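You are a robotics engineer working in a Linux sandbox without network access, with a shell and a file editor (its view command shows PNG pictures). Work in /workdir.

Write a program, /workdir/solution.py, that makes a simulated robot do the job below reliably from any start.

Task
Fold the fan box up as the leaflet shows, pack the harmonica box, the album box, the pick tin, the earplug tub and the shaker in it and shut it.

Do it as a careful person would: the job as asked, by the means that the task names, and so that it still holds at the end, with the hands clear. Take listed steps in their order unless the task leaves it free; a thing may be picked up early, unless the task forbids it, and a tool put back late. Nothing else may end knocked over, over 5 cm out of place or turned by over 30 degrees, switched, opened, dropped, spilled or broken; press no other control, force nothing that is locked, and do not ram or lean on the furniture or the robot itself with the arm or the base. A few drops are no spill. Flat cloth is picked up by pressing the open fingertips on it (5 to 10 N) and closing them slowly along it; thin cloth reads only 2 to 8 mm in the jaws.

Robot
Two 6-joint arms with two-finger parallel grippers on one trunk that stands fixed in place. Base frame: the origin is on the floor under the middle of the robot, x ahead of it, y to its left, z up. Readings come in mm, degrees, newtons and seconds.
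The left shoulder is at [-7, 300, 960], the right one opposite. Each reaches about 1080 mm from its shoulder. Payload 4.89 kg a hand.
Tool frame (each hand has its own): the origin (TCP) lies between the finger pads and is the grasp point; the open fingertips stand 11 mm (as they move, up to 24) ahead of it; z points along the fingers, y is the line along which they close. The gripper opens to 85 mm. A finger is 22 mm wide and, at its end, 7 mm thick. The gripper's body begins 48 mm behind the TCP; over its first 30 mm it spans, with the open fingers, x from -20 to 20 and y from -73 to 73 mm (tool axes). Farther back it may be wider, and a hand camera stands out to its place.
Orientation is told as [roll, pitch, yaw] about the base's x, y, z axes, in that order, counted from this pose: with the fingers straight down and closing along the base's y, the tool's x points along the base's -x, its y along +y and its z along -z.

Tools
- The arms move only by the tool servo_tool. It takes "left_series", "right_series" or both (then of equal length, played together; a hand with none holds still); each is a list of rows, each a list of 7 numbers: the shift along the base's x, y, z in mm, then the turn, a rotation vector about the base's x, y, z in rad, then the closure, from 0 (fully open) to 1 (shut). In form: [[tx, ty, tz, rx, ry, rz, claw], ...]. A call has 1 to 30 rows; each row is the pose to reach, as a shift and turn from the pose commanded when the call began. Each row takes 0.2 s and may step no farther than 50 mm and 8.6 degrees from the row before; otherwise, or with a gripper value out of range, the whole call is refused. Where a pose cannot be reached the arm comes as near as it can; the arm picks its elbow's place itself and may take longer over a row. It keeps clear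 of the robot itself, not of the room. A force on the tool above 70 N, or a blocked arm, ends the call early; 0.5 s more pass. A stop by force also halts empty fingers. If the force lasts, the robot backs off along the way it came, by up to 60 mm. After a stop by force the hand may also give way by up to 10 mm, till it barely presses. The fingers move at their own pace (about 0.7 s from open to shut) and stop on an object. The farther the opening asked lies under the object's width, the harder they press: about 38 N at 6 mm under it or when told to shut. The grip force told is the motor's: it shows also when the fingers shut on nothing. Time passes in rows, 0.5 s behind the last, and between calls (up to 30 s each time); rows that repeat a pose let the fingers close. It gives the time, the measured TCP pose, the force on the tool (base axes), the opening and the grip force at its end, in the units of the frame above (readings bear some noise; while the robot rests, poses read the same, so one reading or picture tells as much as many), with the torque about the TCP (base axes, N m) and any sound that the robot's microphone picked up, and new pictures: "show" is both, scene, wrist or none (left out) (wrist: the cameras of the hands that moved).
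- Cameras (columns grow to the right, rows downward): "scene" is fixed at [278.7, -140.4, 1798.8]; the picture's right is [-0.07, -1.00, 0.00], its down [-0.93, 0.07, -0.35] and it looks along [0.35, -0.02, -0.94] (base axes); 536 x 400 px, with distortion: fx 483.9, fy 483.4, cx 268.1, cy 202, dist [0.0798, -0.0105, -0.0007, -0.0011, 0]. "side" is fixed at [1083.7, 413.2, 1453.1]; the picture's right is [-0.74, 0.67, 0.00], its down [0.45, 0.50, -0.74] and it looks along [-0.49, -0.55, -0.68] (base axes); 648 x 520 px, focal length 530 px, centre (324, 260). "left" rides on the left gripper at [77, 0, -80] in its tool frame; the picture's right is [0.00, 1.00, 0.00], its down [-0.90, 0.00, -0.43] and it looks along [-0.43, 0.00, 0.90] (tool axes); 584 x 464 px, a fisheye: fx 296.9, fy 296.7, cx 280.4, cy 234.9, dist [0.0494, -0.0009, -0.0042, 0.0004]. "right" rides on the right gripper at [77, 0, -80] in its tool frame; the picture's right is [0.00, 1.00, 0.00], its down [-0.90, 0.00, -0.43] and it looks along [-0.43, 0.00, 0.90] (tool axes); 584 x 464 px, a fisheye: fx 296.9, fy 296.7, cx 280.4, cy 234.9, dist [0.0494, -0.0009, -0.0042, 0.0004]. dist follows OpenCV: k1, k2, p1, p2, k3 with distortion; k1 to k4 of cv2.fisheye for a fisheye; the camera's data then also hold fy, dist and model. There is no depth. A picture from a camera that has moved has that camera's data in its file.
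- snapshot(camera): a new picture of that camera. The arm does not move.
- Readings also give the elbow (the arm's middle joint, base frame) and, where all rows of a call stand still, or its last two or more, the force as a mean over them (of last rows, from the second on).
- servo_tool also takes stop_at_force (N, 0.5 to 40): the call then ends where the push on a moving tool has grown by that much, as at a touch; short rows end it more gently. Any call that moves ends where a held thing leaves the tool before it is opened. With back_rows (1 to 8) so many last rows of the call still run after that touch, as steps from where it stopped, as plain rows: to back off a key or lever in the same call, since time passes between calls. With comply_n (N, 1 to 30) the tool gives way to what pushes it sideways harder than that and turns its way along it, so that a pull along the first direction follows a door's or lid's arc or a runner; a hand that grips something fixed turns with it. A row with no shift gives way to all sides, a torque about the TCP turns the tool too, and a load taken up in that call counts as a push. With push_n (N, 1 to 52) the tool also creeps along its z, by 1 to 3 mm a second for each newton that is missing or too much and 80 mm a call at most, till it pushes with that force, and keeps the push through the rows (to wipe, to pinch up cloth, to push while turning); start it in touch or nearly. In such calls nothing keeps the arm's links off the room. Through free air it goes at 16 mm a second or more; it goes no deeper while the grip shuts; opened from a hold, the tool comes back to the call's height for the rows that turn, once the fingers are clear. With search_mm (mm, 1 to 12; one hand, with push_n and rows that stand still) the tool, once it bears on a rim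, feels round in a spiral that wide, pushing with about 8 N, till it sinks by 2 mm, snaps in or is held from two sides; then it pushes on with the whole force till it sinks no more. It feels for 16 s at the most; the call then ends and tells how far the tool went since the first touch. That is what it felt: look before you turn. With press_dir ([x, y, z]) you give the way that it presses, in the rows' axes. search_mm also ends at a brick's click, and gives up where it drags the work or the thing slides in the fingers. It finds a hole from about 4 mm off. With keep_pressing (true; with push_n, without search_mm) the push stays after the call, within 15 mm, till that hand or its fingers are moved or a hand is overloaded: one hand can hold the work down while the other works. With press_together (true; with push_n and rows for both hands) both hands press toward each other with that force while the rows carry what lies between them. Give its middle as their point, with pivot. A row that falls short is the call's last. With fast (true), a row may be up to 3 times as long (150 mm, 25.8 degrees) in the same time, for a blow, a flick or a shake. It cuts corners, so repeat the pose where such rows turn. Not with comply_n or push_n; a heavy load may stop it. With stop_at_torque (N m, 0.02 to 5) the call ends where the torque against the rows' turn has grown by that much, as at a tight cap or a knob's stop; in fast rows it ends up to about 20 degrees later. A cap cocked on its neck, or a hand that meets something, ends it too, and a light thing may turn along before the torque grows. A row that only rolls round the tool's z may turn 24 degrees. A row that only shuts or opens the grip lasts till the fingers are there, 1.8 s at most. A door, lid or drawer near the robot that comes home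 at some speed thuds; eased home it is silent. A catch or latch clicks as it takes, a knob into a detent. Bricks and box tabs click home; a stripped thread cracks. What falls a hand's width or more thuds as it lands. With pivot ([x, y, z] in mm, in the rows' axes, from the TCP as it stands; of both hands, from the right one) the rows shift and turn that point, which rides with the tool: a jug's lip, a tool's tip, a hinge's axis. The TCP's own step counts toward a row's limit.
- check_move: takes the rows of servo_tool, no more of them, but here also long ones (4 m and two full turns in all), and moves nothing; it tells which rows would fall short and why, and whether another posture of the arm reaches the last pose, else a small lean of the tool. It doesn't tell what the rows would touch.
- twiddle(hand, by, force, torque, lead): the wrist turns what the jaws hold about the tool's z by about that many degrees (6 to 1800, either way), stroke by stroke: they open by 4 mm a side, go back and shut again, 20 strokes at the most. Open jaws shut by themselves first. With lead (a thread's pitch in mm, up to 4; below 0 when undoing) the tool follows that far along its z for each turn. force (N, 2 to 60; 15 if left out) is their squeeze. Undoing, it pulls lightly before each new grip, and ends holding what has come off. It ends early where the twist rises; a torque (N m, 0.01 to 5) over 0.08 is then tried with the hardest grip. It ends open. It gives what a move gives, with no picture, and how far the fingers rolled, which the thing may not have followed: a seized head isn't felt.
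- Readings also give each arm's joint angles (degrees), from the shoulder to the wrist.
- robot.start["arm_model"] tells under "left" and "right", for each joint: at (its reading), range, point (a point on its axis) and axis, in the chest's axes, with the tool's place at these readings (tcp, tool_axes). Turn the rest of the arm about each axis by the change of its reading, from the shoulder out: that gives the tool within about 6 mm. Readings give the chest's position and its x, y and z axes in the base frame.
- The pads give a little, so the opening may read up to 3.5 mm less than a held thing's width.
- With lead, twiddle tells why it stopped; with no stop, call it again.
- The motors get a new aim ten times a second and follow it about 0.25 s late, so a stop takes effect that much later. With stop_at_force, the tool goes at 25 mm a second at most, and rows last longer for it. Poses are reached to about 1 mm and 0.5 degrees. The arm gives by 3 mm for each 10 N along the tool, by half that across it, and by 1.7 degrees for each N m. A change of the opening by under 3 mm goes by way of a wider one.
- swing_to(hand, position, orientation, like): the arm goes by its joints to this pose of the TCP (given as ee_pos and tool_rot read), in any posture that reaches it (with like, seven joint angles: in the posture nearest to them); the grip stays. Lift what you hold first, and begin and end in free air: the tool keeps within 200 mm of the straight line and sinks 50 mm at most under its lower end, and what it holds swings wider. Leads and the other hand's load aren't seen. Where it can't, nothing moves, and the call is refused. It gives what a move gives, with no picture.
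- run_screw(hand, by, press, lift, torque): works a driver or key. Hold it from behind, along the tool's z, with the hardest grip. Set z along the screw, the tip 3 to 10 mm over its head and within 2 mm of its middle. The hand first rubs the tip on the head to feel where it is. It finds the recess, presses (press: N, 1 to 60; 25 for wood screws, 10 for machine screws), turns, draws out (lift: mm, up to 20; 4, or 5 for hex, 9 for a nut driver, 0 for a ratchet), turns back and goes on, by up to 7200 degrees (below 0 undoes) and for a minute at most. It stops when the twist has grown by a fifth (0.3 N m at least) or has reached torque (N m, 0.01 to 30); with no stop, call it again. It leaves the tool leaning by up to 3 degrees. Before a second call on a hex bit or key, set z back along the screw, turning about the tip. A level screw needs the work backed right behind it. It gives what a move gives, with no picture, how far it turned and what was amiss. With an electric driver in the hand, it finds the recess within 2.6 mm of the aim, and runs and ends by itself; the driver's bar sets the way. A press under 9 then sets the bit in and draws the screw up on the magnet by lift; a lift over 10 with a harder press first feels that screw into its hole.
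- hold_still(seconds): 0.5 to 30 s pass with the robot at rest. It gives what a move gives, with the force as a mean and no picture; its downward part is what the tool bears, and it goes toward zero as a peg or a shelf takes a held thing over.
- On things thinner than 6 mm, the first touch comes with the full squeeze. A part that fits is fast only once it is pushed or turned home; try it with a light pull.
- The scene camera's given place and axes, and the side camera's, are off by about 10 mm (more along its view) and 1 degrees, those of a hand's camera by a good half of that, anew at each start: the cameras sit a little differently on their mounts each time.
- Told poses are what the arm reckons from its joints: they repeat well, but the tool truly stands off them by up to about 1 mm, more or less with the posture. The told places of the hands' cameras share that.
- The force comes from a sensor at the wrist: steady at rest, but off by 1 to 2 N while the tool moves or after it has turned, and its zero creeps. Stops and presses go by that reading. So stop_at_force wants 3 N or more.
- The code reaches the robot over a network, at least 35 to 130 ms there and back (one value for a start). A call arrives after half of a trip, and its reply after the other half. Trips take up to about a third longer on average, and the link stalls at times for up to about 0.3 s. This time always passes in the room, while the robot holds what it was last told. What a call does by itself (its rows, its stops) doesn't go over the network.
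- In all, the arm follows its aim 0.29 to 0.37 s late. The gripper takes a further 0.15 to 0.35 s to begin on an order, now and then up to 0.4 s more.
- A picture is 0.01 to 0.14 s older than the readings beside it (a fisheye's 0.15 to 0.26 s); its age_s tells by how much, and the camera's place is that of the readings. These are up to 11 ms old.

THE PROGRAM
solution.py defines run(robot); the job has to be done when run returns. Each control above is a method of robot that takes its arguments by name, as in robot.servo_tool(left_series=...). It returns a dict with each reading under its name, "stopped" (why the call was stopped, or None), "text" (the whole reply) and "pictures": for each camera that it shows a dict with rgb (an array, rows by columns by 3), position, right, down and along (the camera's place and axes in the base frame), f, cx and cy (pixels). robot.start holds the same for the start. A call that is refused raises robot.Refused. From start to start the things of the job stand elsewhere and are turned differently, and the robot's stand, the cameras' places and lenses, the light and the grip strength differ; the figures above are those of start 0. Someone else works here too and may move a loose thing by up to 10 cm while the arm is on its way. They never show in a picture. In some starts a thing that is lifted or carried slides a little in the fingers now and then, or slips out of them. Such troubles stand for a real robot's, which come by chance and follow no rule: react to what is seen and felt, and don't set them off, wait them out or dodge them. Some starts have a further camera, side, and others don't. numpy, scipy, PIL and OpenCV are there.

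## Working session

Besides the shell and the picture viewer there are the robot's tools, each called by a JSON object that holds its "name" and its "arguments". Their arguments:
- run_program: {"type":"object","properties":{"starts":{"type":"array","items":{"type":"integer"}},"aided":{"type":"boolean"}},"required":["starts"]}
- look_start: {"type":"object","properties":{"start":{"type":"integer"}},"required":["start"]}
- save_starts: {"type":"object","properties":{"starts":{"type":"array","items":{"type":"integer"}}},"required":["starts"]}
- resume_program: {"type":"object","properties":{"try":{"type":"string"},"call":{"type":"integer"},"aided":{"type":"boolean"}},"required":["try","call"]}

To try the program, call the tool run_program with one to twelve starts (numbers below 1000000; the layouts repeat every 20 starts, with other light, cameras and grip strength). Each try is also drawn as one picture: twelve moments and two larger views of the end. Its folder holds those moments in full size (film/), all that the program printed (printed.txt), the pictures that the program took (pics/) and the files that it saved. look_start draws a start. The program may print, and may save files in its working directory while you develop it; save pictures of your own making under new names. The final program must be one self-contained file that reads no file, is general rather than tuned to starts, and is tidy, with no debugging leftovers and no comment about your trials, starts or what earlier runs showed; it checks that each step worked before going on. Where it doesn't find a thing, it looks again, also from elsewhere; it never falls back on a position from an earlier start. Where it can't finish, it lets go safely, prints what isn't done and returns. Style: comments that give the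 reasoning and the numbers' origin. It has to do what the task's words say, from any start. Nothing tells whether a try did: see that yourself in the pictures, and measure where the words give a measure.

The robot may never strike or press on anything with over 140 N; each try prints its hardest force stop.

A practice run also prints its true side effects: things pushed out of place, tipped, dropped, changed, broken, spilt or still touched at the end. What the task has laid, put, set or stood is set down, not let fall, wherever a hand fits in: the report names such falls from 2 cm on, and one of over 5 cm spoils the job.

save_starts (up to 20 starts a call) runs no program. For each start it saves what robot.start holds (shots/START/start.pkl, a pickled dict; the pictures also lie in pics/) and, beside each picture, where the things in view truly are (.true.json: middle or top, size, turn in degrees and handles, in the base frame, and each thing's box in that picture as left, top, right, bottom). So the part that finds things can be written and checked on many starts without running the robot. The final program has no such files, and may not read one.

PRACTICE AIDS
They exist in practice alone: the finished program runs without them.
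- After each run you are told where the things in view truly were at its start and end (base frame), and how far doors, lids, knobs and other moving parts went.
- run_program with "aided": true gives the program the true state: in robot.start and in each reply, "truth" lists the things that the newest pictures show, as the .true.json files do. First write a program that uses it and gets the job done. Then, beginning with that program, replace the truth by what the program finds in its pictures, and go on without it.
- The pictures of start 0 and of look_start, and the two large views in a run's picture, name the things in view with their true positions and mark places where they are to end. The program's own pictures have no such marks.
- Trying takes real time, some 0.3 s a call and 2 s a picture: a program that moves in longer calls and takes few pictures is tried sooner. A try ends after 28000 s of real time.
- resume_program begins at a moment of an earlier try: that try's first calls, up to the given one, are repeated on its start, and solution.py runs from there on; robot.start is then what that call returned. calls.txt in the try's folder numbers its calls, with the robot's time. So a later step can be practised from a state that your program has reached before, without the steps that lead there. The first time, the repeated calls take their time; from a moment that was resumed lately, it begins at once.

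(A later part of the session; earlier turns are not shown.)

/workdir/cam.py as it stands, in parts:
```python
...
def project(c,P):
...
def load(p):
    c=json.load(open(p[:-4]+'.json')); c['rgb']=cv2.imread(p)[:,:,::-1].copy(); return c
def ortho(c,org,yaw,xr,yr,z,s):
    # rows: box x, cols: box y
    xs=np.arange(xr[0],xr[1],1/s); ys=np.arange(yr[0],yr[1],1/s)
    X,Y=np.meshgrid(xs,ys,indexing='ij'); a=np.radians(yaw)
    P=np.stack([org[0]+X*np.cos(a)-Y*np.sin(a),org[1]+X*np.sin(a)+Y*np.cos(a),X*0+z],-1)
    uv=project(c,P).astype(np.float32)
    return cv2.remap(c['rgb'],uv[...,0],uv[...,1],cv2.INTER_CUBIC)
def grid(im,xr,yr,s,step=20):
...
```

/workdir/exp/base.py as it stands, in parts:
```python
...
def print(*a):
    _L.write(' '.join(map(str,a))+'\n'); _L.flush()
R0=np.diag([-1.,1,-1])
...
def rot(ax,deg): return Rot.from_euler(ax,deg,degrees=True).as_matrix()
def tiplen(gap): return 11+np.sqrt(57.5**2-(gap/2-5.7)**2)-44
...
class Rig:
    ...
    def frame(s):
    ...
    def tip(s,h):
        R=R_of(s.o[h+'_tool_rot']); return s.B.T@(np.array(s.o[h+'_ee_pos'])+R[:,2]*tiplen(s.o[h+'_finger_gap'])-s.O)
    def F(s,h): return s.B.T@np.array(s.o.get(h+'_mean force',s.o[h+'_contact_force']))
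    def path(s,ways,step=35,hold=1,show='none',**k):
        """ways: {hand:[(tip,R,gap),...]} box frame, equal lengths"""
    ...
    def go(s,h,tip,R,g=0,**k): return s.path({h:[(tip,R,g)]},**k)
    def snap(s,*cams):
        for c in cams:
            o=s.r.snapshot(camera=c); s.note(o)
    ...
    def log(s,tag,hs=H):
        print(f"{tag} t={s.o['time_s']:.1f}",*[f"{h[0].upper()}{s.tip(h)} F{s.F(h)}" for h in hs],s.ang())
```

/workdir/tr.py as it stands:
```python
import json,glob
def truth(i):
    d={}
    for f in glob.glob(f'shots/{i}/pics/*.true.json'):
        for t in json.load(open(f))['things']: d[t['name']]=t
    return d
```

```bash
cd /workdir
python3 -c "
from cam import *
import pickle
ims=[]
for i in range(20):
    s=pickle.load(open(f'shots/{i}/start.pkl','rb'))
    xr=(300,1200);yr=(-750,750)
    im=grid(ortho(s['pictures']['scene'],(0,0),0,xr,yr,741,1/3),xr,yr,1/3,200)
    cv2.putText(im,str(i),(440,50),0,1,(0,255,255),2)
    ims.append(im)
cv2.imwrite('view/all.png',np.vstack([np.hstack(ims[i*4:i*4+4]) for i in range(5)]))
"
```

```text
(no output)
```

View /workdir/view/all.png

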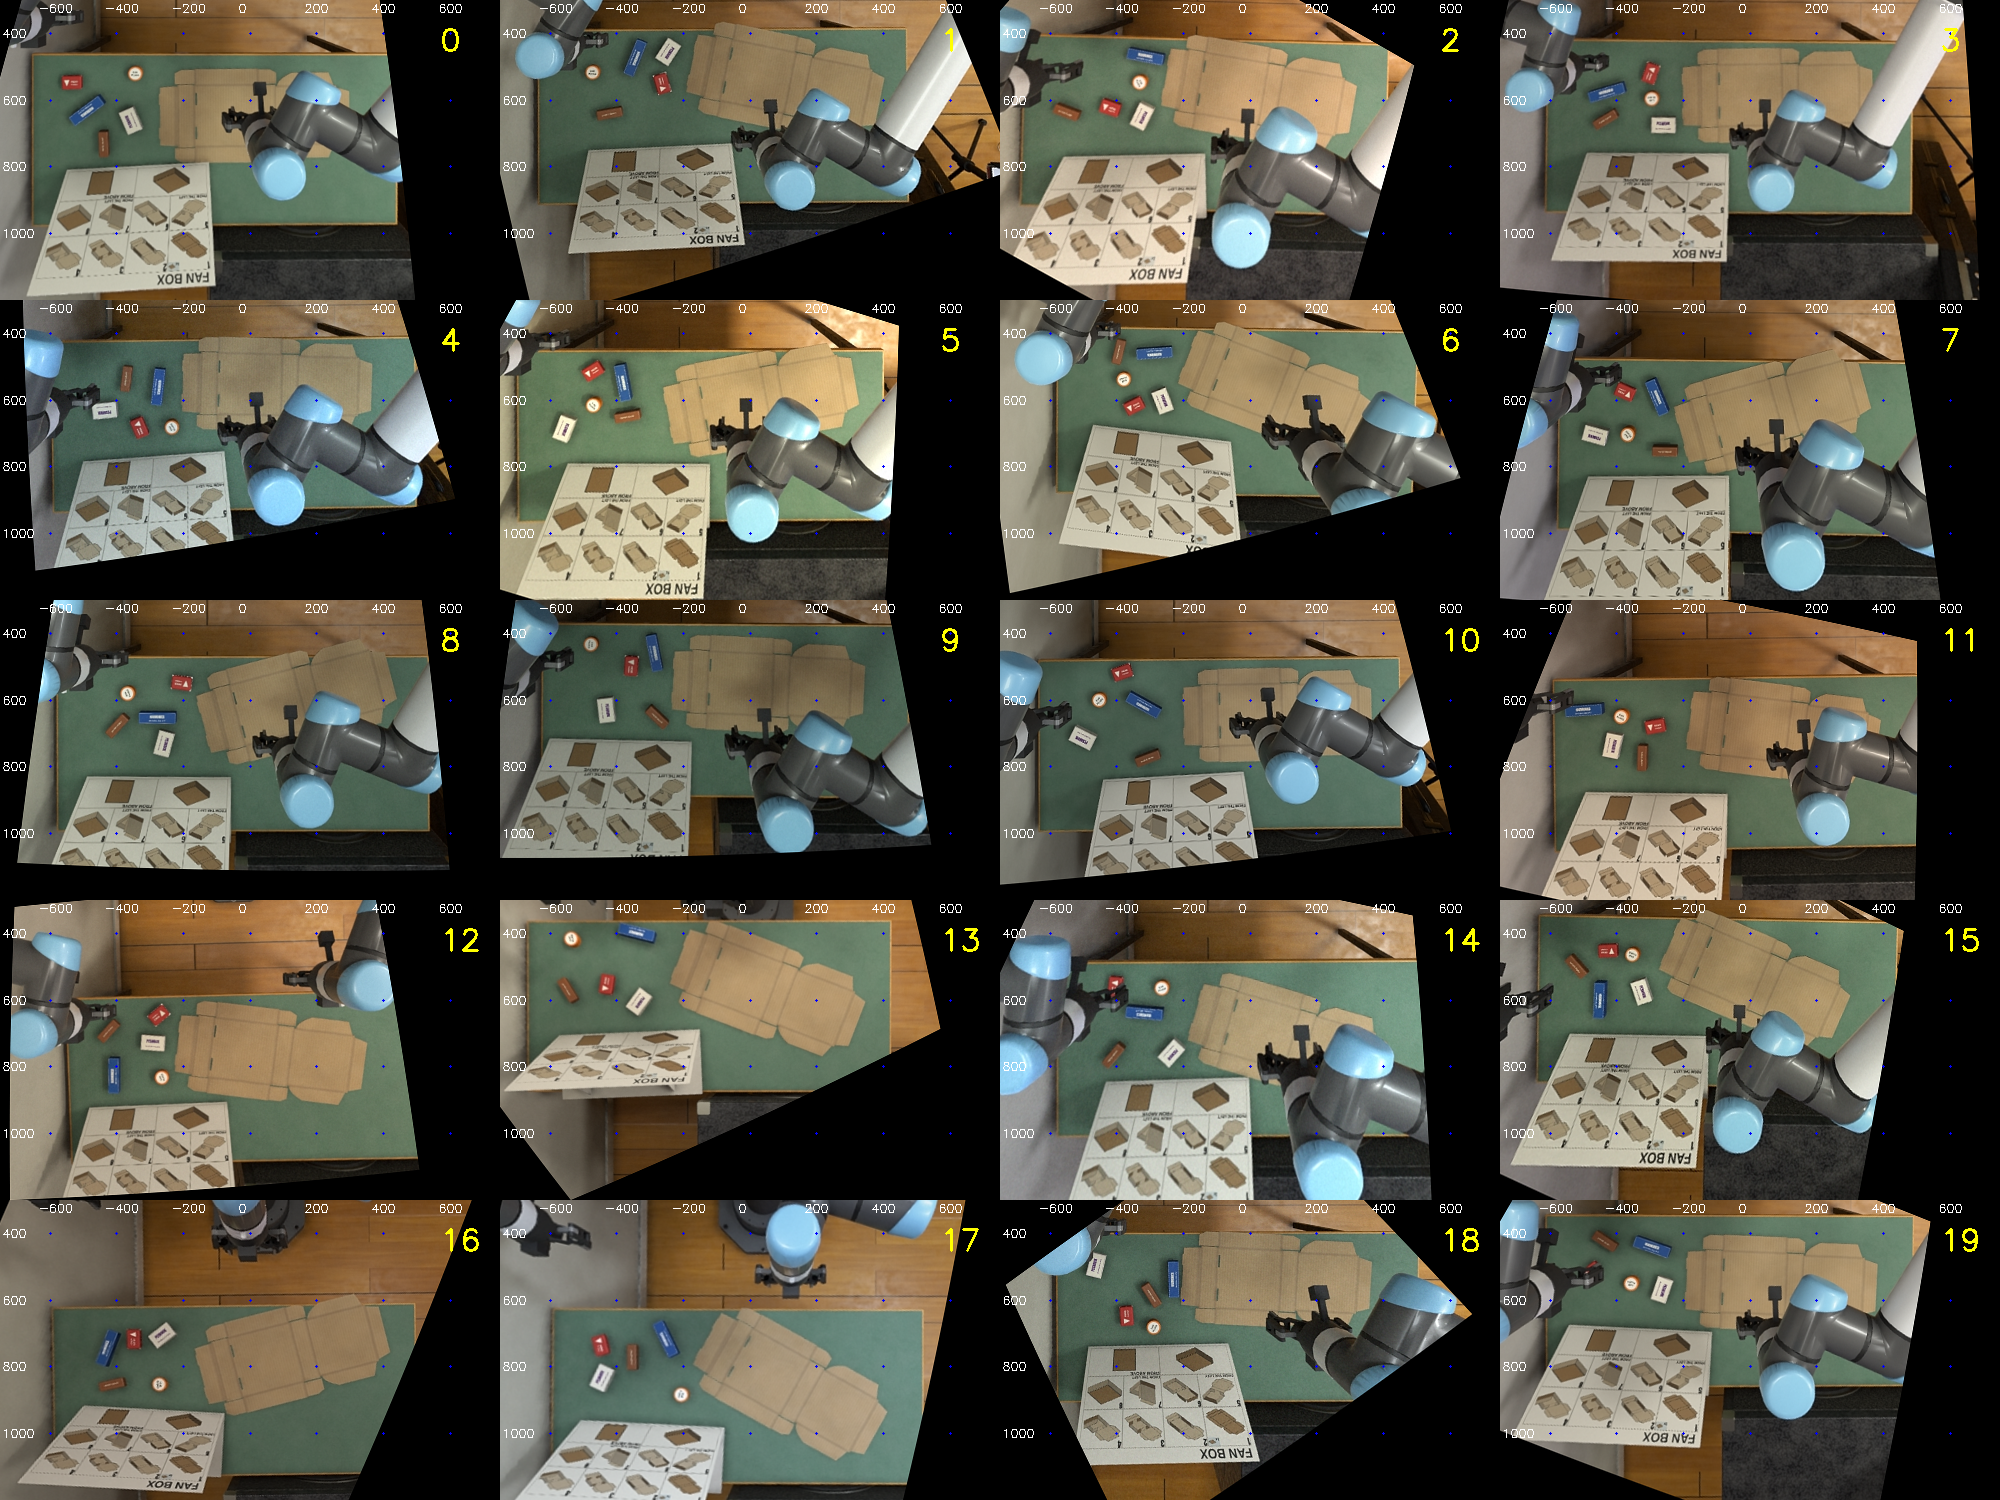

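```bash
cd /workdir && python3 -c "
from cam import *
ims=[]
for p,P in [('runs/002_start0/pics/024_side.png',(750,100,1020)),('runs/002_start0/pics/026_side.png',(750,100,1020)),('runs/002_start0/pics/000_side.png',(560,-14,1040))]+[(f,(520,30,860)) for f in __import__('glob').glob('runs/005_start3/pics/0[0-9][1-9]_side.png')[:1]]:
    c=load(p); u,v=project(c,P).astype(int)
    im=np.pad(c['rgb'],((150,150),(150,150),(0,0)))[v+50:v+250,u+70:u+230]
    im=(255*(im/255.)**.55).astype(np.uint8)
    ims.append(cv2.resize(im[:,:,::-1],None,fx=3,fy=3,interpolation=cv2.INTER_CUBIC))
cv2.imwrite('view/a.png',np.hstack(ims))
"
```

```text
(no output)
```

View /workdir/view/a.png

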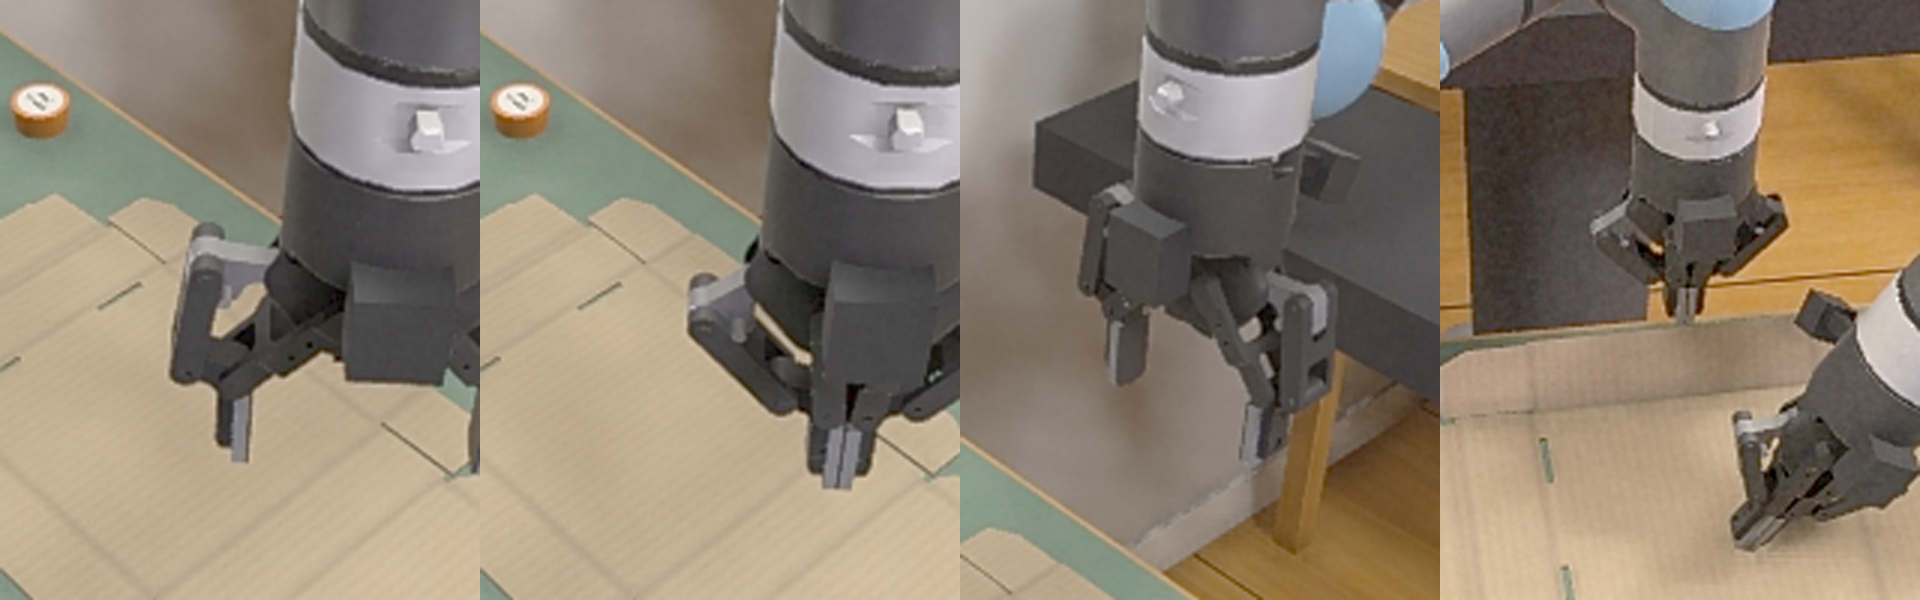

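```bash
cd /workdir && cat > exp/ops.py <<'E'
def lean(dx,dy,R=R0):
    """tool leaning so the wrist moves toward (dx,dy) by |d| degrees"""
    return Rot.from_rotvec(np.radians([-dy,dx,0])).as_matrix()@R
def P3(xy,z): return (xy[0],xy[1],z)
def drag(a,x,y):
    RR=lean(0,-35); RL=R0
    a.path({'left':[((0,230,100),RL,0),((0,230,10),RL,0)],'right':[((0,-60,100),RR,0),((0,0,14),RR,0)]})
    a.path({'left':[((0,230,0),RL,0)],'right':[((0,0,3),RR,0)]},step=4,hold=2); a.log('press')
    a.O=np.array([x,y,740.]); a.B=np.eye(3)
    a.path({'left':[((0,230,0),RL,0)],'right':[((0,0,3),RR,0)]},step=8,hold=2); a.log('dragged')
    a.path({'left':[((0,230,15),RL,0),((-50,330,150),RL,0)],'right':[((0,0,20),RR,0),((0,-50,80),RR,0)]},step=30,show='both'); a.log('up'); a.frame()
def edge_lift(a,h,hinge,u,L,R,off,pre=8,end=55):
    hinge=np.array(hinge,float);u=np.array(u,float)
    t=hinge+u*(-5 if L<60 else L-30)
    a.path({h:[(P3(t,60),R,0),(P3(t,9),R,0)]},hold=0)
    a.go(h,P3(t,0.5),R,step=4,hold=2); a.log('touch',[h]); z0=a.tip(h)[2]-2.8
    s=hinge+u*(L+off+6)
    a.path({h:[(P3(t,12),R,0),(P3(s,12),R,0),(P3(s,z0+0.9),R,0)]},step=15,hold=2); a.log('low',[h])
    r=L-pre
    a.go(h,P3(hinge+u*(off+r),z0+0.9),R,step=4); a.log('press')
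    a.path({h:[(P3(hinge+u*(off+r*np.cos(q)),z0+0.9+r*np.sin(q)),R,0) for q in np.radians(np.linspace(0,end,8)[1:])]},step=4); a.log('lift')
    z=z0+0.9+r*np.sin(np.radians(end))
    a.path({h:[(P3(hinge+u*(off+L*0.85),z+6),R,0),(P3(s+u*3,z+6),R,0),(P3(s+u*3,3),R,0)]},step=10,show='wrist'); a.log('rel',[h])
    return z0
def over(a,h,hinge,u,L,R,off,zend,dend=None):
    hinge=np.array(hinge,float);u=np.array(u,float)
    W=lambda d,z:(P3(hinge+u*(d+off),z),R,0)
    k=L/48
    a.path({h:[W(L+9,3),W(42*k,3),W(30*k,16*k),W(15*k,28*k),W(0,33*k),W(-15*k,31*k),W(-25*k,25*k)]},step=7,hold=2); a.log('135',[h])
    for d,z in zend:
        a.path({h:[W(d,z)]},step=4,hold=2); a.log(f'z{z}',[h])
    a.path({h:[W(-25*k,25*k),W(0,35*k),W(30,45),W(30,70)]},step=12,show='wrist'); a.log('rel',[h])
E
cat > exp/e1.py <<'E'
def run(robot):
    a=Rig(robot); a.frame()
    drag(a,545,90)
    RR=lean(0,-35)
    a.go('right',(15,-15,14),RR); a.go('right',(15,-15,-7),RR,step=5,hold=2); a.log('hold')
    edge_lift(a,'left',(-91.5,0),(-1,0),48,R0,11)
    over(a,'left',(-91.5,30),(-1,0),48,R0,11,[(-30,19),(-34,14),(-36,10)])
    a.path({'right':[((15,-15,14),RR,0),((-15,-15,14),RR,0)]},step=10); a.go('right',(-15,-15,-7),RR,step=5,hold=2); a.log('hold')
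    a.path({'left':[((-100,70,80),R0,0),((90,70,80),R0,0)]},show='wrist'); a.frame()
    edge_lift(a,'left',(91.5,0),(1,0),48,R0,11)
    over(a,'left',(91.5,30),(1,0),48,R0,11,[(-30,19),(-34,14),(-36,10),(-38,6),(-38,3)])
    a.snap('side')
E
./mk exp/ops.py exp/e1.py
```

```text
(no output)
```

{"name": "run_program", "arguments": {"starts": [3], "aided": true}}

```text
start 3: the program ran to its end; ended at 82 s after 34 calls; force stops 0; side effects: fan box is still touched; picture: runs/007_start3/film.png
truly, at the start (base frame, mm): fan box middle [577.0, 20.0, 741.0], turned 1.0 degrees; harmonica box middle [567.0, -400.0, 751.0], turned 107.0 degrees; fan box inside top [577.0, 21.0, 743.0], turned 1.0 degrees; album box middle [662.0, -233.0, 749.0], turned 90.0 degrees; pick tin middle [511.0, -273.0, 749.0], turned -18.0 degrees; earplug tub middle [584.0, -268.0, 750.0], turned -86.0 degrees; shaker middle [647.0, -404.0, 751.0], turned -58.0 degrees; fan box left side middle [461.0, 17.0, 741.0], turned to 0.0 degrees (shut 90.0, open 0.0); fan box back wall middle [574.0, 140.0, 741.0], turned to -0.0 degrees (shut 90.0, open 0.0); fan box right side middle [692.0, 22.0, 741.0], turned to 0.0 degrees (shut 90.0, open 0.0); fan box left back ear middle [459.0, 137.0, 741.0], turned to 0.0 degrees (shut 90.0, open 0.0); fan box front wall middle [579.0, -101.0, 741.0], turned to -0.0 degrees (shut 90.0, open 0.0); fan box right back ear middle [689.0, 142.0, 741.0], turned to 0.0 degrees (shut 90.0, open 0.0); fan box wall top middle [580.0, -128.0, 741.0], turned to -0.0 degrees (shut 90.0, open 0.0); fan box left front ear middle [464.0, -105.0, 741.0], turned to -0.0 degrees (shut 90.0, open 0.0); fan box right front ear middle [695.0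, -100.0, 741.0], turned to -0.0 degrees (shut 90.0, open 0.0)
truly, at the end (base frame, mm): fan box middle [562.0, 69.0, 741.0], turned 1.0 degrees; harmonica box middle [567.0, -400.0, 751.0], turned 107.0 degrees; fan box inside top [562.0, 71.0, 743.0], turned 1.0 degrees; album box middle [662.0, -233.0, 749.0], turned 90.0 degrees; pick tin middle [511.0, -273.0, 749.0], turned -18.0 degrees; earplug tub middle [584.0, -268.0, 750.0], turned -86.0 degrees; shaker middle [647.0, -404.0, 751.0], turned -58.0 degrees; fan box right side middle [653.0, 71.0, 766.0], turned to 91.6 degrees (shut 90.0, open 0.0); fan box front wall middle [564.0, -51.0, 742.0], turned to 0.0 degrees (shut 90.0, open 0.0); fan box left side middle [447.0, 68.0, 742.0], turned to 1.4 degrees (shut 90.0, open 0.0); fan box right back ear middle [669.0, 185.0, 766.0], turned to -38.9 degrees (shut 90.0, open 0.0); fan box wall top middle [564.0, -79.0, 742.0], turned to -0.0 degrees (shut 90.0, open 0.0); fan box left front ear middle [448.0, -54.0, 742.0], turned to 0.1 degrees (shut 90.0, open 0.0); fan box inner wall middle [564.0, -106.0, 742.0], turned to -0.0 degrees (shut 90.0, open 0.0); fan box back wall middle [561.0, 190.0, 741.0], turned to 0.1 degrees (shut 90.0, open 0.0); fan box right front ear middle [673.0, -45.0, 766.0], turned to -38.9 degrees (shut 90.0, open 0.0)
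truly, parts that move: fan box left side turns from 90 (shut) to 0 (open) degrees: 0 at the start, 0 to 1.4 on the way, 1.4 at the end; fan box back wall turns from 90 (shut) to 0 (open) degrees: -0 at the start, -0 to 0.1 on the way, 0.1 at the end; fan box right side turns from 90 (shut) to 0 (open) degrees: 0 at the start, 0 to 160.6 on the way, 91.6 at the end; fan box left back ear turns from 90 (shut) to 0 (open) degrees: 0 at the start, 0 to 0.1 on the way, 0.1 at the end; fan box front wall turns from 90 (shut) to 0 (open) degrees: -0 at the start, -0 to -0 on the way, 0 at the end; fan box right back ear turns from 90 (shut) to 0 (open) degrees: 0 at the start, -77.2 to 0.2 on the way, -38.9 at the end; fan box wall top turns from 90 (shut) to 0 (open) degrees: -0 at the start, -0 to -0 on the way, -0 at the end; fan box left front ear turns from 90 (shut) to 0 (open) degrees: -0 at the start, -0 to 0.1 on the way, 0.1 at the end
```

```bash
/workdir/lg
```

```text
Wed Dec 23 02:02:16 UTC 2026
runs/007_start3
frame [576.8  19.8 740. ] 1.22
press t=5.7 L[ -0.  229.7   2.2] F[-1.8  0.2  7.6] R[-0.1 -0.1  4.7] F[-1.1 -0.6  4. ]  box[577, 20, 741] 1 t0
dragged t=8.8 L[ -0.2 229.8   2.3] F[-0.4 -2.8  5.9] R[-0.  -0.3  4.7] F[ 0.6 -2.8  5.9]  box[561, 69, 741] 1 t0
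up t=11.2 L[-50.5 329.9 150.1] F[ 0.2 -0.1  0.3] R[ -0.  -50.4  79.5] F[-0.3 -0.1 -0.2]  box[561, 69, 742] 1 t0
frame [560.6  69.2 740. ] 0.79
hold t=14.9 L[-61.6 351.4 150.4] F[0.4 0.3 0.7] R[ 15.  -15.1   3.7] F[-6.2 -1.5 26.1]  box[561, 69, 741] 1 t0
touch t=20.0 L[-87.   -0.5   2.3] F[-1.   0.4  5.4]  box[561, 69, 741] 1 t0
low t=22.6 L[-157.1   -0.4    0.4] F[ 0.  -0.2  0.4]  box[561, 69, 741] 1 t0
press t=24.3 L[-147.4   -0.2   -0.2] F[-11.1   1.1   0.5] R[ 17.  -15.4   3.8] F[ 0.3 -2.6 25.1]  box[563, 69, 741] 1 t0
lift t=28.0 L[-125.7   -0.2   33.3] F[-0.3 -0.1  0.7] R[ 18.1 -15.3   3.7] F[ 2.9 -1.8 25.1] LS=1 box[564, 69, 741] 1 t0
rel t=30.6 L[-159.7   -0.2    3.1] F[-0.6 -0.4  0.5] LS=1 box[564, 69, 741] 1 t0
135 t=36.1 L[-78.2  29.6  25.6] F[-0.6 -0.4  0.5] LS=1 box[564, 69, 741] 1 t0
z19 t=37.7 L[-72.8  29.6  19.1] F[-0.7 -0.2  0.4] LS=1 box[564, 69, 741] 1 t0
z14 t=39.2 L[-69.1  30.1  14.5] F[ 0.1 -0.   0.3] LS=1 box[564, 69, 741] 1 t0
z10 t=40.8 L[-67.1  29.7  10.1] F[-0.3 -0.6  0.1] LS=1 box[564, 69, 741] 1 t0
rel t=43.9 L[-132.9   29.6   70.3] F[ 0.2 -0.6  0. ] LS=1 box[564, 69, 741] 1 t0
hold t=48.4 L[-133.1   29.6   70.3] F[-0.3 -0.4 -0. ] R[-15.  -14.8   3.8] F[-6.2 -1.9 26.9] LS=1 box[563, 69, 741] 0 t0
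frame [563.2  69.4 740. ] 0.46
touch t=54.4 L[86.1 -0.3  2.5] F[ 0.2 -0.3  3.2] LS=1 box[563, 69, 741] 0 t0
low t=57.0 L[155.7  -0.3   1.2] F[ 0.2 -0.7  0.9] LS=1 box[563, 69, 741] 0 t0
press t=58.7 L[149.6   0.8   3.6] F[20.2  0.   1.1] R[-18.2 -15.    3.7] F[-7.9 -1.6 28.3] LS=1 RS=2 box[562, 69, 741] 1 t0
lift t=62.5 L[129.4   0.7  39.1] F[12.   1.3  8.5] R[-18.4 -15.1   3.8] F[-8.1 -1.7 27.9] LS=1 RS=53 box[562, 69, 741] 1 t0
rel t=65.0 L[159.    0.    3.5] F[ 0.2 -0.3  0.8] LS=1 RS=23 box[562, 69, 741] 1 t0
135 t=70.6 L[78.8 29.8 27.1] F[ 4.9 -0.4  2.3] LS=1 RS=133 box[562, 69, 741] 1 t0
z19 t=72.1 L[75.7 29.9 24. ] F[ 8.2 -1.3  8.8] LS=1 RS=140 RFE=-11 RBE=-11 box[562, 69, 741] 1 t0
z14 t=73.6 L[73.6 29.7 21.4] F[10.8 -1.1 13. ] LS=1 RS=146 RFE=-25 RBE=-25 box[562, 69, 741] 1 t0
z10 t=75.2 L[71.3 29.9 18.3] F[11.7 -0.8 14.9] LS=1 RS=152 RFE=-46 RBE=-46 box[562, 69, 741] 1 t0
z6 t=76.7 L[69.2 30.  13.8] F[11.4 -1.5 13.5] LS=1 RS=160 RFE=-74 RBE=-74 box[562, 69, 741] 1 t0
z3 t=78.0 L[69.  29.8 13.4] F[10.4 -0.6 18.2] LS=1 RS=161 RFE=-77 RBE=-77 box[562, 69, 741] 1 t0
rel t=81.5 L[131.7  29.9  70.7] F[ 0.1 -0.2  0.4] LS=1 RS=92 RFE=-39 RBE=-39 box[562, 69, 741] 1 t0
```

```bash
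cd /workdir && cat > exp/ops.py <<'E'
def lean(dx,dy,R=R0):
    """tool leaning so the wrist moves toward (dx,dy) by |d| degrees"""
    return Rot.from_rotvec(np.radians([-dy,dx,0])).as_matrix()@R
def P3(xy,z): return (xy[0],xy[1],z)
OTH={'left':'right','right':'left'}
def cur(a,h,d=(0,0,0)):
    return (a.B.T@(a.p[h]+a.R[h][:,2]*tiplen(a.g[h])-a.O)+d,a.B.T@a.R[h],a.g[h])
def drag(a,x,y):
    RR=lean(0,-35); RL=R0
    a.path({'left':[((0,230,100),RL,0),((0,230,10),RL,0)],'right':[((0,-60,100),RR,0),((0,0,14),RR,0)]})
    a.path({'left':[((0,230,-4),RL,0)],'right':[((0,0,-3),RR,0)]},step=4,hold=2); a.log('press')
    a.O=np.array([x,y,740.]); a.B=np.eye(3)
    a.path({'left':[((0,230,-4),RL,0)],'right':[((0,0,-3),RR,0)]},step=8,hold=2); a.log('dragged')
    a.path({'left':[((0,230,15),RL,0),((-50,330,150),RL,0)],'right':[((0,0,20),RR,0),((0,-50,80),RR,0)]},step=30,show='both'); a.log('up'); a.frame()
def hold(a,h,xy,R,d):
    p=cur(a,h)[0]
    a.path({h:[cur(a,h,(0,0,max(0,14-p[2]))),(P3(xy,max(14,p[2])),R,0),(P3(xy,14),R,0)]},hold=0,step=25); a.go(h,P3(xy,4.5-d),R,step=5,hold=2); a.log('hold',[h])
def edge_lift(a,h,hinge,u,L,R,off,N=24,end=48):
    hinge=np.array(hinge,float);u=np.array(u,float);o=OTH[h]
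    t=hinge+u*(-5 if L<60 else L-30)
    a.path({h:[(P3(t,60),R,0),(P3(t,9),R,0)]},hold=0)
    a.go(h,P3(t,0.5),R,step=4,hold=2); a.log('touch',[h]); z0=a.tip(h)[2]-2.6
    s=hinge+u*(L+off+6)
    a.path({h:[(P3(t,12),R,0),(P3(s,12),R,0),(P3(s,z0+0.7),R,0)]},step=15,hold=2); a.log('low',[h]); f0=a.F(h)
    r=L-N/2.8; back=cur(a,o)
    a.path({h:[(P3(hinge+u*(off+r),z0+0.7),R,0)],o:[cur(a,o,P3(u*N/8,0))]},step=4,hold=2); a.log('press')
    r-=np.clip((N-(a.F(h)-f0)[:2]@u)/2.8,-3,4)
    a.path({h:[(P3(hinge+u*(off+r*np.cos(q)),z0+0.9+r*np.sin(q)),R,0) for q in np.radians(np.linspace(0,end,8))]},step=5); a.log('lift')
    z=z0+0.9+r*np.sin(np.radians(end))
    a.path({h:[(P3(hinge+u*(off+L*0.9),z+6),R,0),(P3(s+u*3,z+6),R,0),(P3(s+u*3,3),R,0)],o:[back]*3},step=10,show='wrist'); a.log('rel',[h])
    return z0
def over(a,h,hinge,u,L,R,off,zend,dend=None):
    hinge=np.array(hinge,float);u=np.array(u,float)
    W=lambda d,z:(P3(hinge+u*(d+off),z),R,0)
    k=L/48
    a.path({h:[W(L+9,3),W(42*k,3),W(31*k,16*k),W(15*k,28*k),W(0,33*k),W(-15*k,31*k),W(-25*k,25*k)]},step=7,hold=2); a.log('135',[h])
    for d,z in zend:
        a.path({h:[W(d,z)]},step=4,hold=2); a.log(f'z{z}',[h])
    a.path({h:[W(-25*k,25*k),W(0,35*k),W(30,45),W(30,70)]},step=12,show='wrist'); a.log('rel',[h])
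def ear(a,h,sx,sy,yaw,gend=12):
    """sx: side (-1 near), sy: -1 front"""
    R=rot('z',yaw)@R0
    # d: inward distance of the sweeping pad's face from the wall plane, e: outward distance of the finger's middle from the ear hinge
    W=lambda d,e,z,g:((sx*(94.5-d+g/2),sy*(93.2+e),z),R,g)
    a.path({h:[W(-30,42,75,0),W(-30,42,24,0)]},step=25,show='wrist'); a.log('ear0',[h])
    a.path({h:[W(0,42,24,0),W(20,30,24,0)]},step=8); a.log('ear1',[h])
    a.path({h:[W(20,45,24,0),W(20,45,24,70),W(20,45,24,70),W(20,45,24,70),W(22,25,24,70),W(25,5,24,70),W(22,-15,24,70),W(18,-28,24,70)]},step=8,show='wrist'); a.log('ear2',[h])
    a.path({h:[W(16,-32,24,50),W(14,-32,24,35),W(12,-32,24,22),W(gend-2,-32,24,gend)]},step=5,hold=4,show='wrist'); a.log('ear3',[h]); print(a.o[h+'_finger_gap'],a.o[h+'_gripper_force'])
    a.path({h:[W(20,-30,24,50),W(30,-10,26,70),W(30,10,30,70),W(30,10,75,70)]},step=12,show='wrist'); a.log('ear4',[h])
E
cat > exp/e1.py <<'E'
def run(robot):
    a=Rig(robot); a.frame()
    drag(a,545,90)
    RR=lean(0,-35)
    hold(a,'right',(10,-10),RR,17)
    edge_lift(a,'left',(-91.5,0),(-1,0),48,R0,11)
    over(a,'left',(-91.5,30),(-1,0),48,R0,11,[(-34,14)])
    hold(a,'right',(-10,-10),RR,17)
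    a.path({'left':[((-100,70,80),R0,0),((90,70,80),R0,0)]},show='wrist'); a.frame()
    edge_lift(a,'left',(91.5,0),(1,0),48,R0,11)
    over(a,'left',(91.5,30),(1,0),48,R0,11,[])
    hold(a,'right',(0,-50),RR,9)
    a.snap('side'); a.frame()
    ear(a,'left',1,1,-90)
    ear(a,'left',-1,1,-90,7)
    a.snap('side')
E
./mk exp/ops.py exp/e1.py
```

```text
(no output)
```

{"name": "run_program", "arguments": {"starts": [3], "aided": true}}

```text
start 3: the program ran to its end; ended at 110 s after 40 calls; force stops 0; side effects: fan box is still touched; picture: runs/008_start3/film.png
truly, at the start (base frame, mm): fan box middle [577.0, 20.0, 741.0], turned 1.0 degrees; harmonica box middle [567.0, -400.0, 751.0], turned 107.0 degrees; fan box inside top [577.0, 21.0, 743.0], turned 1.0 degrees; album box middle [662.0, -233.0, 749.0], turned 90.0 degrees; pick tin middle [511.0, -273.0, 749.0], turned -18.0 degrees; earplug tub middle [584.0, -268.0, 750.0], turned -86.0 degrees; shaker middle [647.0, -404.0, 751.0], turned -58.0 degrees; fan box left side middle [461.0, 17.0, 741.0], turned to 0.0 degrees (shut 90.0, open 0.0); fan box back wall middle [574.0, 140.0, 741.0], turned to -0.0 degrees (shut 90.0, open 0.0); fan box right side middle [692.0, 22.0, 741.0], turned to 0.0 degrees (shut 90.0, open 0.0); fan box left back ear middle [459.0, 137.0, 741.0], turned to 0.0 degrees (shut 90.0, open 0.0); fan box front wall middle [579.0, -101.0, 741.0], turned to -0.0 degrees (shut 90.0, open 0.0); fan box right back ear middle [689.0, 142.0, 741.0], turned to 0.0 degrees (shut 90.0, open 0.0); fan box wall top middle [580.0, -128.0, 741.0], turned to -0.0 degrees (shut 90.0, open 0.0); fan box left front ear middle [464.0, -105.0, 741.0], turned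 to -0.0 degrees (shut 90.0, open 0.0); fan box right front ear middle [695.0, -100.0, 741.0], turned to -0.0 degrees (shut 90.0, open 0.0)
truly, at the end (base frame, mm): fan box middle [552.0, 78.0, 741.0], turned 0.0 degrees; harmonica box middle [567.0, -400.0, 751.0], turned 107.0 degrees; fan box inside top [552.0, 79.0, 743.0], turned 0.0 degrees; album box middle [662.0, -233.0, 749.0], turned 90.0 degrees; pick tin middle [511.0, -273.0, 749.0], turned -18.0 degrees; earplug tub middle [584.0, -268.0, 750.0], turned -86.0 degrees; shaker middle [647.0, -404.0, 751.0], turned -58.0 degrees; fan box front wall middle [553.0, -43.0, 742.0], turned to 0.0 degrees (shut 90.0, open 0.0); fan box left back ear middle [481.0, 167.0, 771.0], turned to 97.5 degrees (shut 90.0, open 0.0); fan box wall top middle [553.0, -70.0, 742.0], turned to -0.0 degrees (shut 90.0, open 0.0); fan box right front ear middle [653.0, -45.0, 764.0], turned to -0.1 degrees (shut 90.0, open 0.0); fan box inner wall middle [553.0, -97.0, 742.0], turned to -0.0 degrees (shut 90.0, open 0.0); fan box right side middle [653.0, 78.0, 764.0], turned to 68.1 degrees (shut 90.0, open 0.0); fan box left side middle [455.0, 78.0, 765.0], turned to 76.0 degrees (shut 90.0, open 0.0); fan box left front ear middle [450.0, -44.0, 764.0], turned to -10.6 degrees (shut 90.0, open 0.0); fan box back wall middle [552.0, 198.0, 742.0], turned to 0.0 degrees (shut 90.0, open 0.0)
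truly, parts that move: fan box left side turns from 90 (shut) to 0 (open) degrees: 0 at the start, 0 to 146.8 on the way, 76 at the end; fan box back wall turns from 90 (shut) to 0 (open) degrees: -0 at the start, -0 to 0.1 on the way, 0 at the end; fan box right side turns from 90 (shut) to 0 (open) degrees: 0 at the start, 0 to 134.1 on the way, 68.1 at the end; fan box left back ear turns from 90 (shut) to 0 (open) degrees: 0 at the start, -27.4 to 172 on the way, 97.5 at the end; fan box front wall turns from 90 (shut) to 0 (open) degrees: -0 at the start, -0 to 0.1 on the way, 0 at the end; fan box right back ear turns from 90 (shut) to 0 (open) degrees: 0 at the start, -0.1 to 171.8 on the way, 92.7 at the end; fan box wall top turns from 90 (shut) to 0 (open) degrees: -0 at the start, -0 to -0 on the way, -0 at the end; fan box left front ear turns from 90 (shut) to 0 (open) degrees: -0 at the start, -27.4 to -0 on the way, -10.6 at the end
```

```bash
/workdir/lg
```

```text
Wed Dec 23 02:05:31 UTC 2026
runs/008_start3
frame [576.8  19.8 740. ] 1.22
press t=6.2 L[  0.  229.8   2.1] F[-3.   0.8 15.6] R[ 0.1 -0.1  3.8] F[-3.4 -1.2 16.3]  box[577, 20, 741] 1 t0
dragged t=9.3 L[  1.3 228.3   2. ] F[ 0.1 -6.  14.4] R[ 2.6 -2.4  3.9] F[ 2.8 -6.5 15. ]  box[558, 75, 741] 1 t0
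up t=11.6 L[-50.3 329.9 149.8] F[-0.1 -0.5  0.9] R[  0.4 -49.7  79.9] F[-0.4 -0.5  0. ]  box[557, 76, 741] 1 t0
frame [557.2  76.1 740. ] 0.7
hold t=16.0 R[ 10.4 -10.2   3.8] F[-8.4 -2.8 38.1]  box[557, 76, 741] 1 t0
touch t=21.1 L[-87.5  -0.4   2.2] F[ 0.3 -1.1  4.6]  box[557, 76, 741] 1 t0
low t=24.5 L[-156.4   -0.     0.2] F[-0.3 -0.7  1.1]  box[557, 76, 741] 1 t0
press t=26.4 L[-149.     0.3   -0.2] F[-20.4   1.6   4.6] R[ 11.5 -10.3   3.7] F[ 3.5 -1.8 35.7]  box[558, 76, 741] 1 t0
lift t=28.9 L[-135.8    0.9   31.1] F[-24.6   3.1  13.4] R[ 13.1 -10.1   3.6] F[ 9.2 -1.1 33.4] LS=41 box[560, 76, 741] 0 t0
rel t=31.5 L[-159.6   -0.8    3.1] F[-0.1 -0.2  0.3] LS=16 box[560, 76, 741] 0 t0
135 t=37.1 L[-78.6  29.3  25.6] F[-6.1 -0.7  2.4] LS=131 box[561, 76, 741] 0 t0
z14 t=39.0 L[-72.3  29.5  18.8] F[-16.    0.6  16.8] LS=147 LFE=-27 LBE=-27 box[561, 76, 741] 0 t0
rel t=42.1 L[-132.5   29.6   70. ] F[ 0.3 -0.1  0.1] LS=77 LFE=-11 LBE=-11 box[561, 76, 741] 0 t0
hold t=46.0 R[ -9.8 -10.    4. ] F[-8.8 -2.5 37.5] LS=77 LFE=-11 LBE=-11 box[559, 76, 741] 0 t0
frame [559.4  76.4 740. ] 0.3
touch t=52.1 L[86.2 -0.6  2.4] F[0.1 0.5 3.5] LS=77 LFE=-11 box[560, 76, 741] 0 t0
low t=54.6 L[156.4  -0.5   0.8] F[ 0.2 -0.5  0.6] LS=77 LFE=-11 box[560, 76, 741] 0 t0
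press t=56.6 L[150.7   0.    3.6] F[22.3 -1.9  0.1] R[-11.7 -10.2   3.9] F[-15.4  -2.6  40.1] LS=77 RS=3 LFE=-11 box[560, 76, 741] 0 t0
lift t=59.1 L[134.6   0.3  36.2] F[14.2 -0.3  8.8] R[-11.6 -10.2   3.9] F[-14.6  -2.4  39.2] LS=77 RS=48 LFE=-11 box[559, 76, 741] 0 t0
rel t=61.7 L[158.9  -0.6   3.5] F[ 0.1 -0.1  1. ] LS=77 RS=20 LFE=-11 box[560, 76, 741] 0 t0
135 t=67.3 L[79.9 29.7 26.8] F[ 5.4 -0.2  2.3] LS=77 RS=134 LFE=-11 box[560, 77, 741] 0 t0
rel t=70.2 L[131.9  29.7  70.2] F[-0.3 -0.1  0.7] LS=77 RS=70 LFE=-11 box[560, 77, 741] 0 t0
hold t=73.9 R[  0.6 -50.    3.8] F[-4.2 -2.1 20.3] LS=77 RS=70 LFE=-11 box[560, 77, 741] 0 t0
frame [559.6  76.6 740. ] 0.3
ear0 t=78.0 L[124.1 135.2  23.9] F[-0.5  2.1 -3.3] LS=77 RS=70 LFE=-11 box[560, 77, 741] 0 t0
ear1 t=80.4 L[ 74.4 123.5  23.8] F[-0.5  2.5 -4.1] LS=77 RS=86 LFE=-11 RBE=58 box[560, 77, 741] 0 t0
ear2 t=85.3 L[111.9  65.1  24. ] F[-2.   2.  -3.2] LS=77 RS=67 LFE=-11 RBE=150 box[560, 77, 741] 0 t0
   ! ['stopped in row 11 (left hand): the held thing left the tool; the commanded pose is now the measured one']
ear3 t=88.6 L[90.7 61.2 24.1] F[-0.8  1.6 -3.7] LS=77 RS=87 LFE=-11 RBE=172 box[560, 77, 741] 0 t0
10.1 0.7
ear4 t=91.3 L[ 99.5 102.7  75.4] F[-0.4  2.2 -4.5] LS=77 RS=68 LFE=-11 RBE=93 box[560, 77, 741] 0 t0
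ear0 t=95.7 L[-125.   135.1   24.2] F[-0.3  1.5 -3.6] LS=77 RS=68 LFE=-11 LBE=-11 box[560, 77, 741] 0 t0
ear1 t=98.1 L[-75.1 122.9  24.5] F[-1.5  2.1 -4.9] LS=88 RS=68 LFE=-11 LBE=54 box[561, 76, 741] 0 t0
ear2 t=103.0 L[-111.8   65.2   24.6] F[ 0.3  2.9 -4. ] LS=73 RS=68 LFE=-11 LBE=156 box[561, 76, 741] 0 t0
ear3 t=107.4 L[-92.6  60.7  24.4] F[ 1.6  2.2 -4.1] LS=89 RS=68 LFE=-11 LBE=172 box[555, 77, 741] 0 t0
9.2 8.2
ear4 t=110.2 L[-100.4  103.    75.4] F[-0.3  2.  -4.3] LS=76 RS=68 LFE=-11 LBE=98 box[552, 78, 741] 0 t0
```

```bash
cd /workdir
cat > exp/e2.py <<'E'
def run(robot):
    a=Rig(robot)
    RL=lean(0,35)
    a.path({'right':[cur(a,'right',(0,0,25)),((0,-90,90),lean(0,-35),0),((50,-200,100),rot('z',90)@R0,0)],'left':[cur(a,'left'),cur(a,'left',(0,20,20)),((0,90,90),RL,0)]},show='both'); a.frame()
    hold(a,'left',(0,45),RL,11)
    ear(a,'right',1,-1,90,13); a.log('e')
    ear(a,'right',-1,-1,90,13); a.log('e')
    a.path({'right':[((0,-190,90),R0,0)]},show='both'); a.frame(); a.snap('side')
    edge_lift(a,'right',(0,-96.6),(0,-1),101,R0,7.5,N=14,end=45)
    a.snap('side')
E
./mk exp/ops.py exp/e2.py; ./res 008 110.2
```

```text
/workdir/runs/008_start3 110.2 ['39', '110.2', 's', 'servo_tool']
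```

{"name": "resume_program", "arguments": {"try": "008_start3", "call": 39, "aided": true}}

```text
start 3: the program ran to its end; ended at 172 s after 22 calls; force stops 0; side effects: fan box is still touched; picture: runs/009_start3/film.png
truly, at the start (base frame, mm): fan box middle [577.0, 20.0, 741.0], turned 1.0 degrees; harmonica box middle [567.0, -400.0, 751.0], turned 107.0 degrees; fan box inside top [577.0, 21.0, 743.0], turned 1.0 degrees; album box middle [662.0, -233.0, 749.0], turned 90.0 degrees; pick tin middle [511.0, -273.0, 749.0], turned -18.0 degrees; earplug tub middle [584.0, -268.0, 750.0], turned -86.0 degrees; shaker middle [647.0, -404.0, 751.0], turned -58.0 degrees; fan box left side middle [461.0, 17.0, 741.0], turned to 0.0 degrees (shut 90.0, open 0.0); fan box back wall middle [574.0, 140.0, 741.0], turned to -0.0 degrees (shut 90.0, open 0.0); fan box right side middle [692.0, 22.0, 741.0], turned to 0.0 degrees (shut 90.0, open 0.0); fan box left back ear middle [459.0, 137.0, 741.0], turned to 0.0 degrees (shut 90.0, open 0.0); fan box front wall middle [579.0, -101.0, 741.0], turned to -0.0 degrees (shut 90.0, open 0.0); fan box right back ear middle [689.0, 142.0, 741.0], turned to 0.0 degrees (shut 90.0, open 0.0); fan box wall top middle [580.0, -128.0, 741.0], turned to -0.0 degrees (shut 90.0, open 0.0); fan box left front ear middle [464.0, -105.0, 741.0], turned to -0.0 degrees (shut 90.0, open 0.0); fan box right front ear middle [695.0, -100.0, 741.0], turned to -0.0 degrees (shut 90.0, open 0.0)
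truly, at the end (base frame, mm): fan box middle [553.0, 78.0, 741.0], turned 0.0 degrees; harmonica box middle [567.0, -400.0, 751.0], turned 107.0 degrees; fan box inside top [553.0, 79.0, 743.0], turned 0.0 degrees; album box middle [662.0, -233.0, 749.0], turned 90.0 degrees; pick tin middle [511.0, -273.0, 749.0], turned -18.0 degrees; earplug tub middle [584.0, -268.0, 750.0], turned -86.0 degrees; shaker middle [647.0, -404.0, 751.0], turned -58.0 degrees; fan box inner wall middle [553.0, -97.0, 742.0], turned to -0.0 degrees (shut 90.0, open 0.0); fan box back wall middle [553.0, 198.0, 741.0], turned to 0.2 degrees (shut 90.0, open 0.0); fan box wall top middle [553.0, -71.0, 742.0], turned to -0.0 degrees (shut 90.0, open 0.0); fan box left back ear middle [480.0, 167.0, 772.0], turned to 97.4 degrees (shut 90.0, open 0.0); fan box right back ear middle [628.0, 170.0, 774.0], turned to 92.5 degrees (shut 90.0, open 0.0); fan box front wall middle [553.0, -43.0, 742.0], turned to 0.0 degrees (shut 90.0, open 0.0); fan box left side middle [455.0, 78.0, 765.0], turned to 73.4 degrees (shut 90.0, open 0.0); fan box right side middle [654.0, 78.0, 764.0], turned to 68.4 degrees (shut 90.0, open 0.0); fan box left front ear middle [483.0, -15.0, 773.0], turned to 91.9 degrees (shut 90.0, open 0.0)
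truly, parts that move: fan box left side turns from 90 (shut) to 0 (open) degrees: 0 at the start, 0 to 146.8 on the way, 73.4 at the end; fan box back wall turns from 90 (shut) to 0 (open) degrees: -0 at the start, -0 to 0.2 on the way, 0.2 at the end; fan box right side turns from 90 (shut) to 0 (open) degrees: 0 at the start, 0 to 134.1 on the way, 68.4 at the end; fan box left back ear turns from 90 (shut) to 0 (open) degrees: 0 at the start, -27.4 to 172 on the way, 97.4 at the end; fan box front wall turns from 90 (shut) to 0 (open) degrees: -0 at the start, -0 to 0.1 on the way, 0 at the end; fan box right back ear turns from 90 (shut) to 0 (open) degrees: 0 at the start, -0.1 to 171.8 on the way, 92.5 at the end; fan box wall top turns from 90 (shut) to 0 (open) degrees: -0 at the start, -0 to -0 on the way, -0 at the end; fan box left front ear turns from 90 (shut) to 0 (open) degrees: -0 at the start, -27.4 to 168.5 on the way, 91.9 at the end
```

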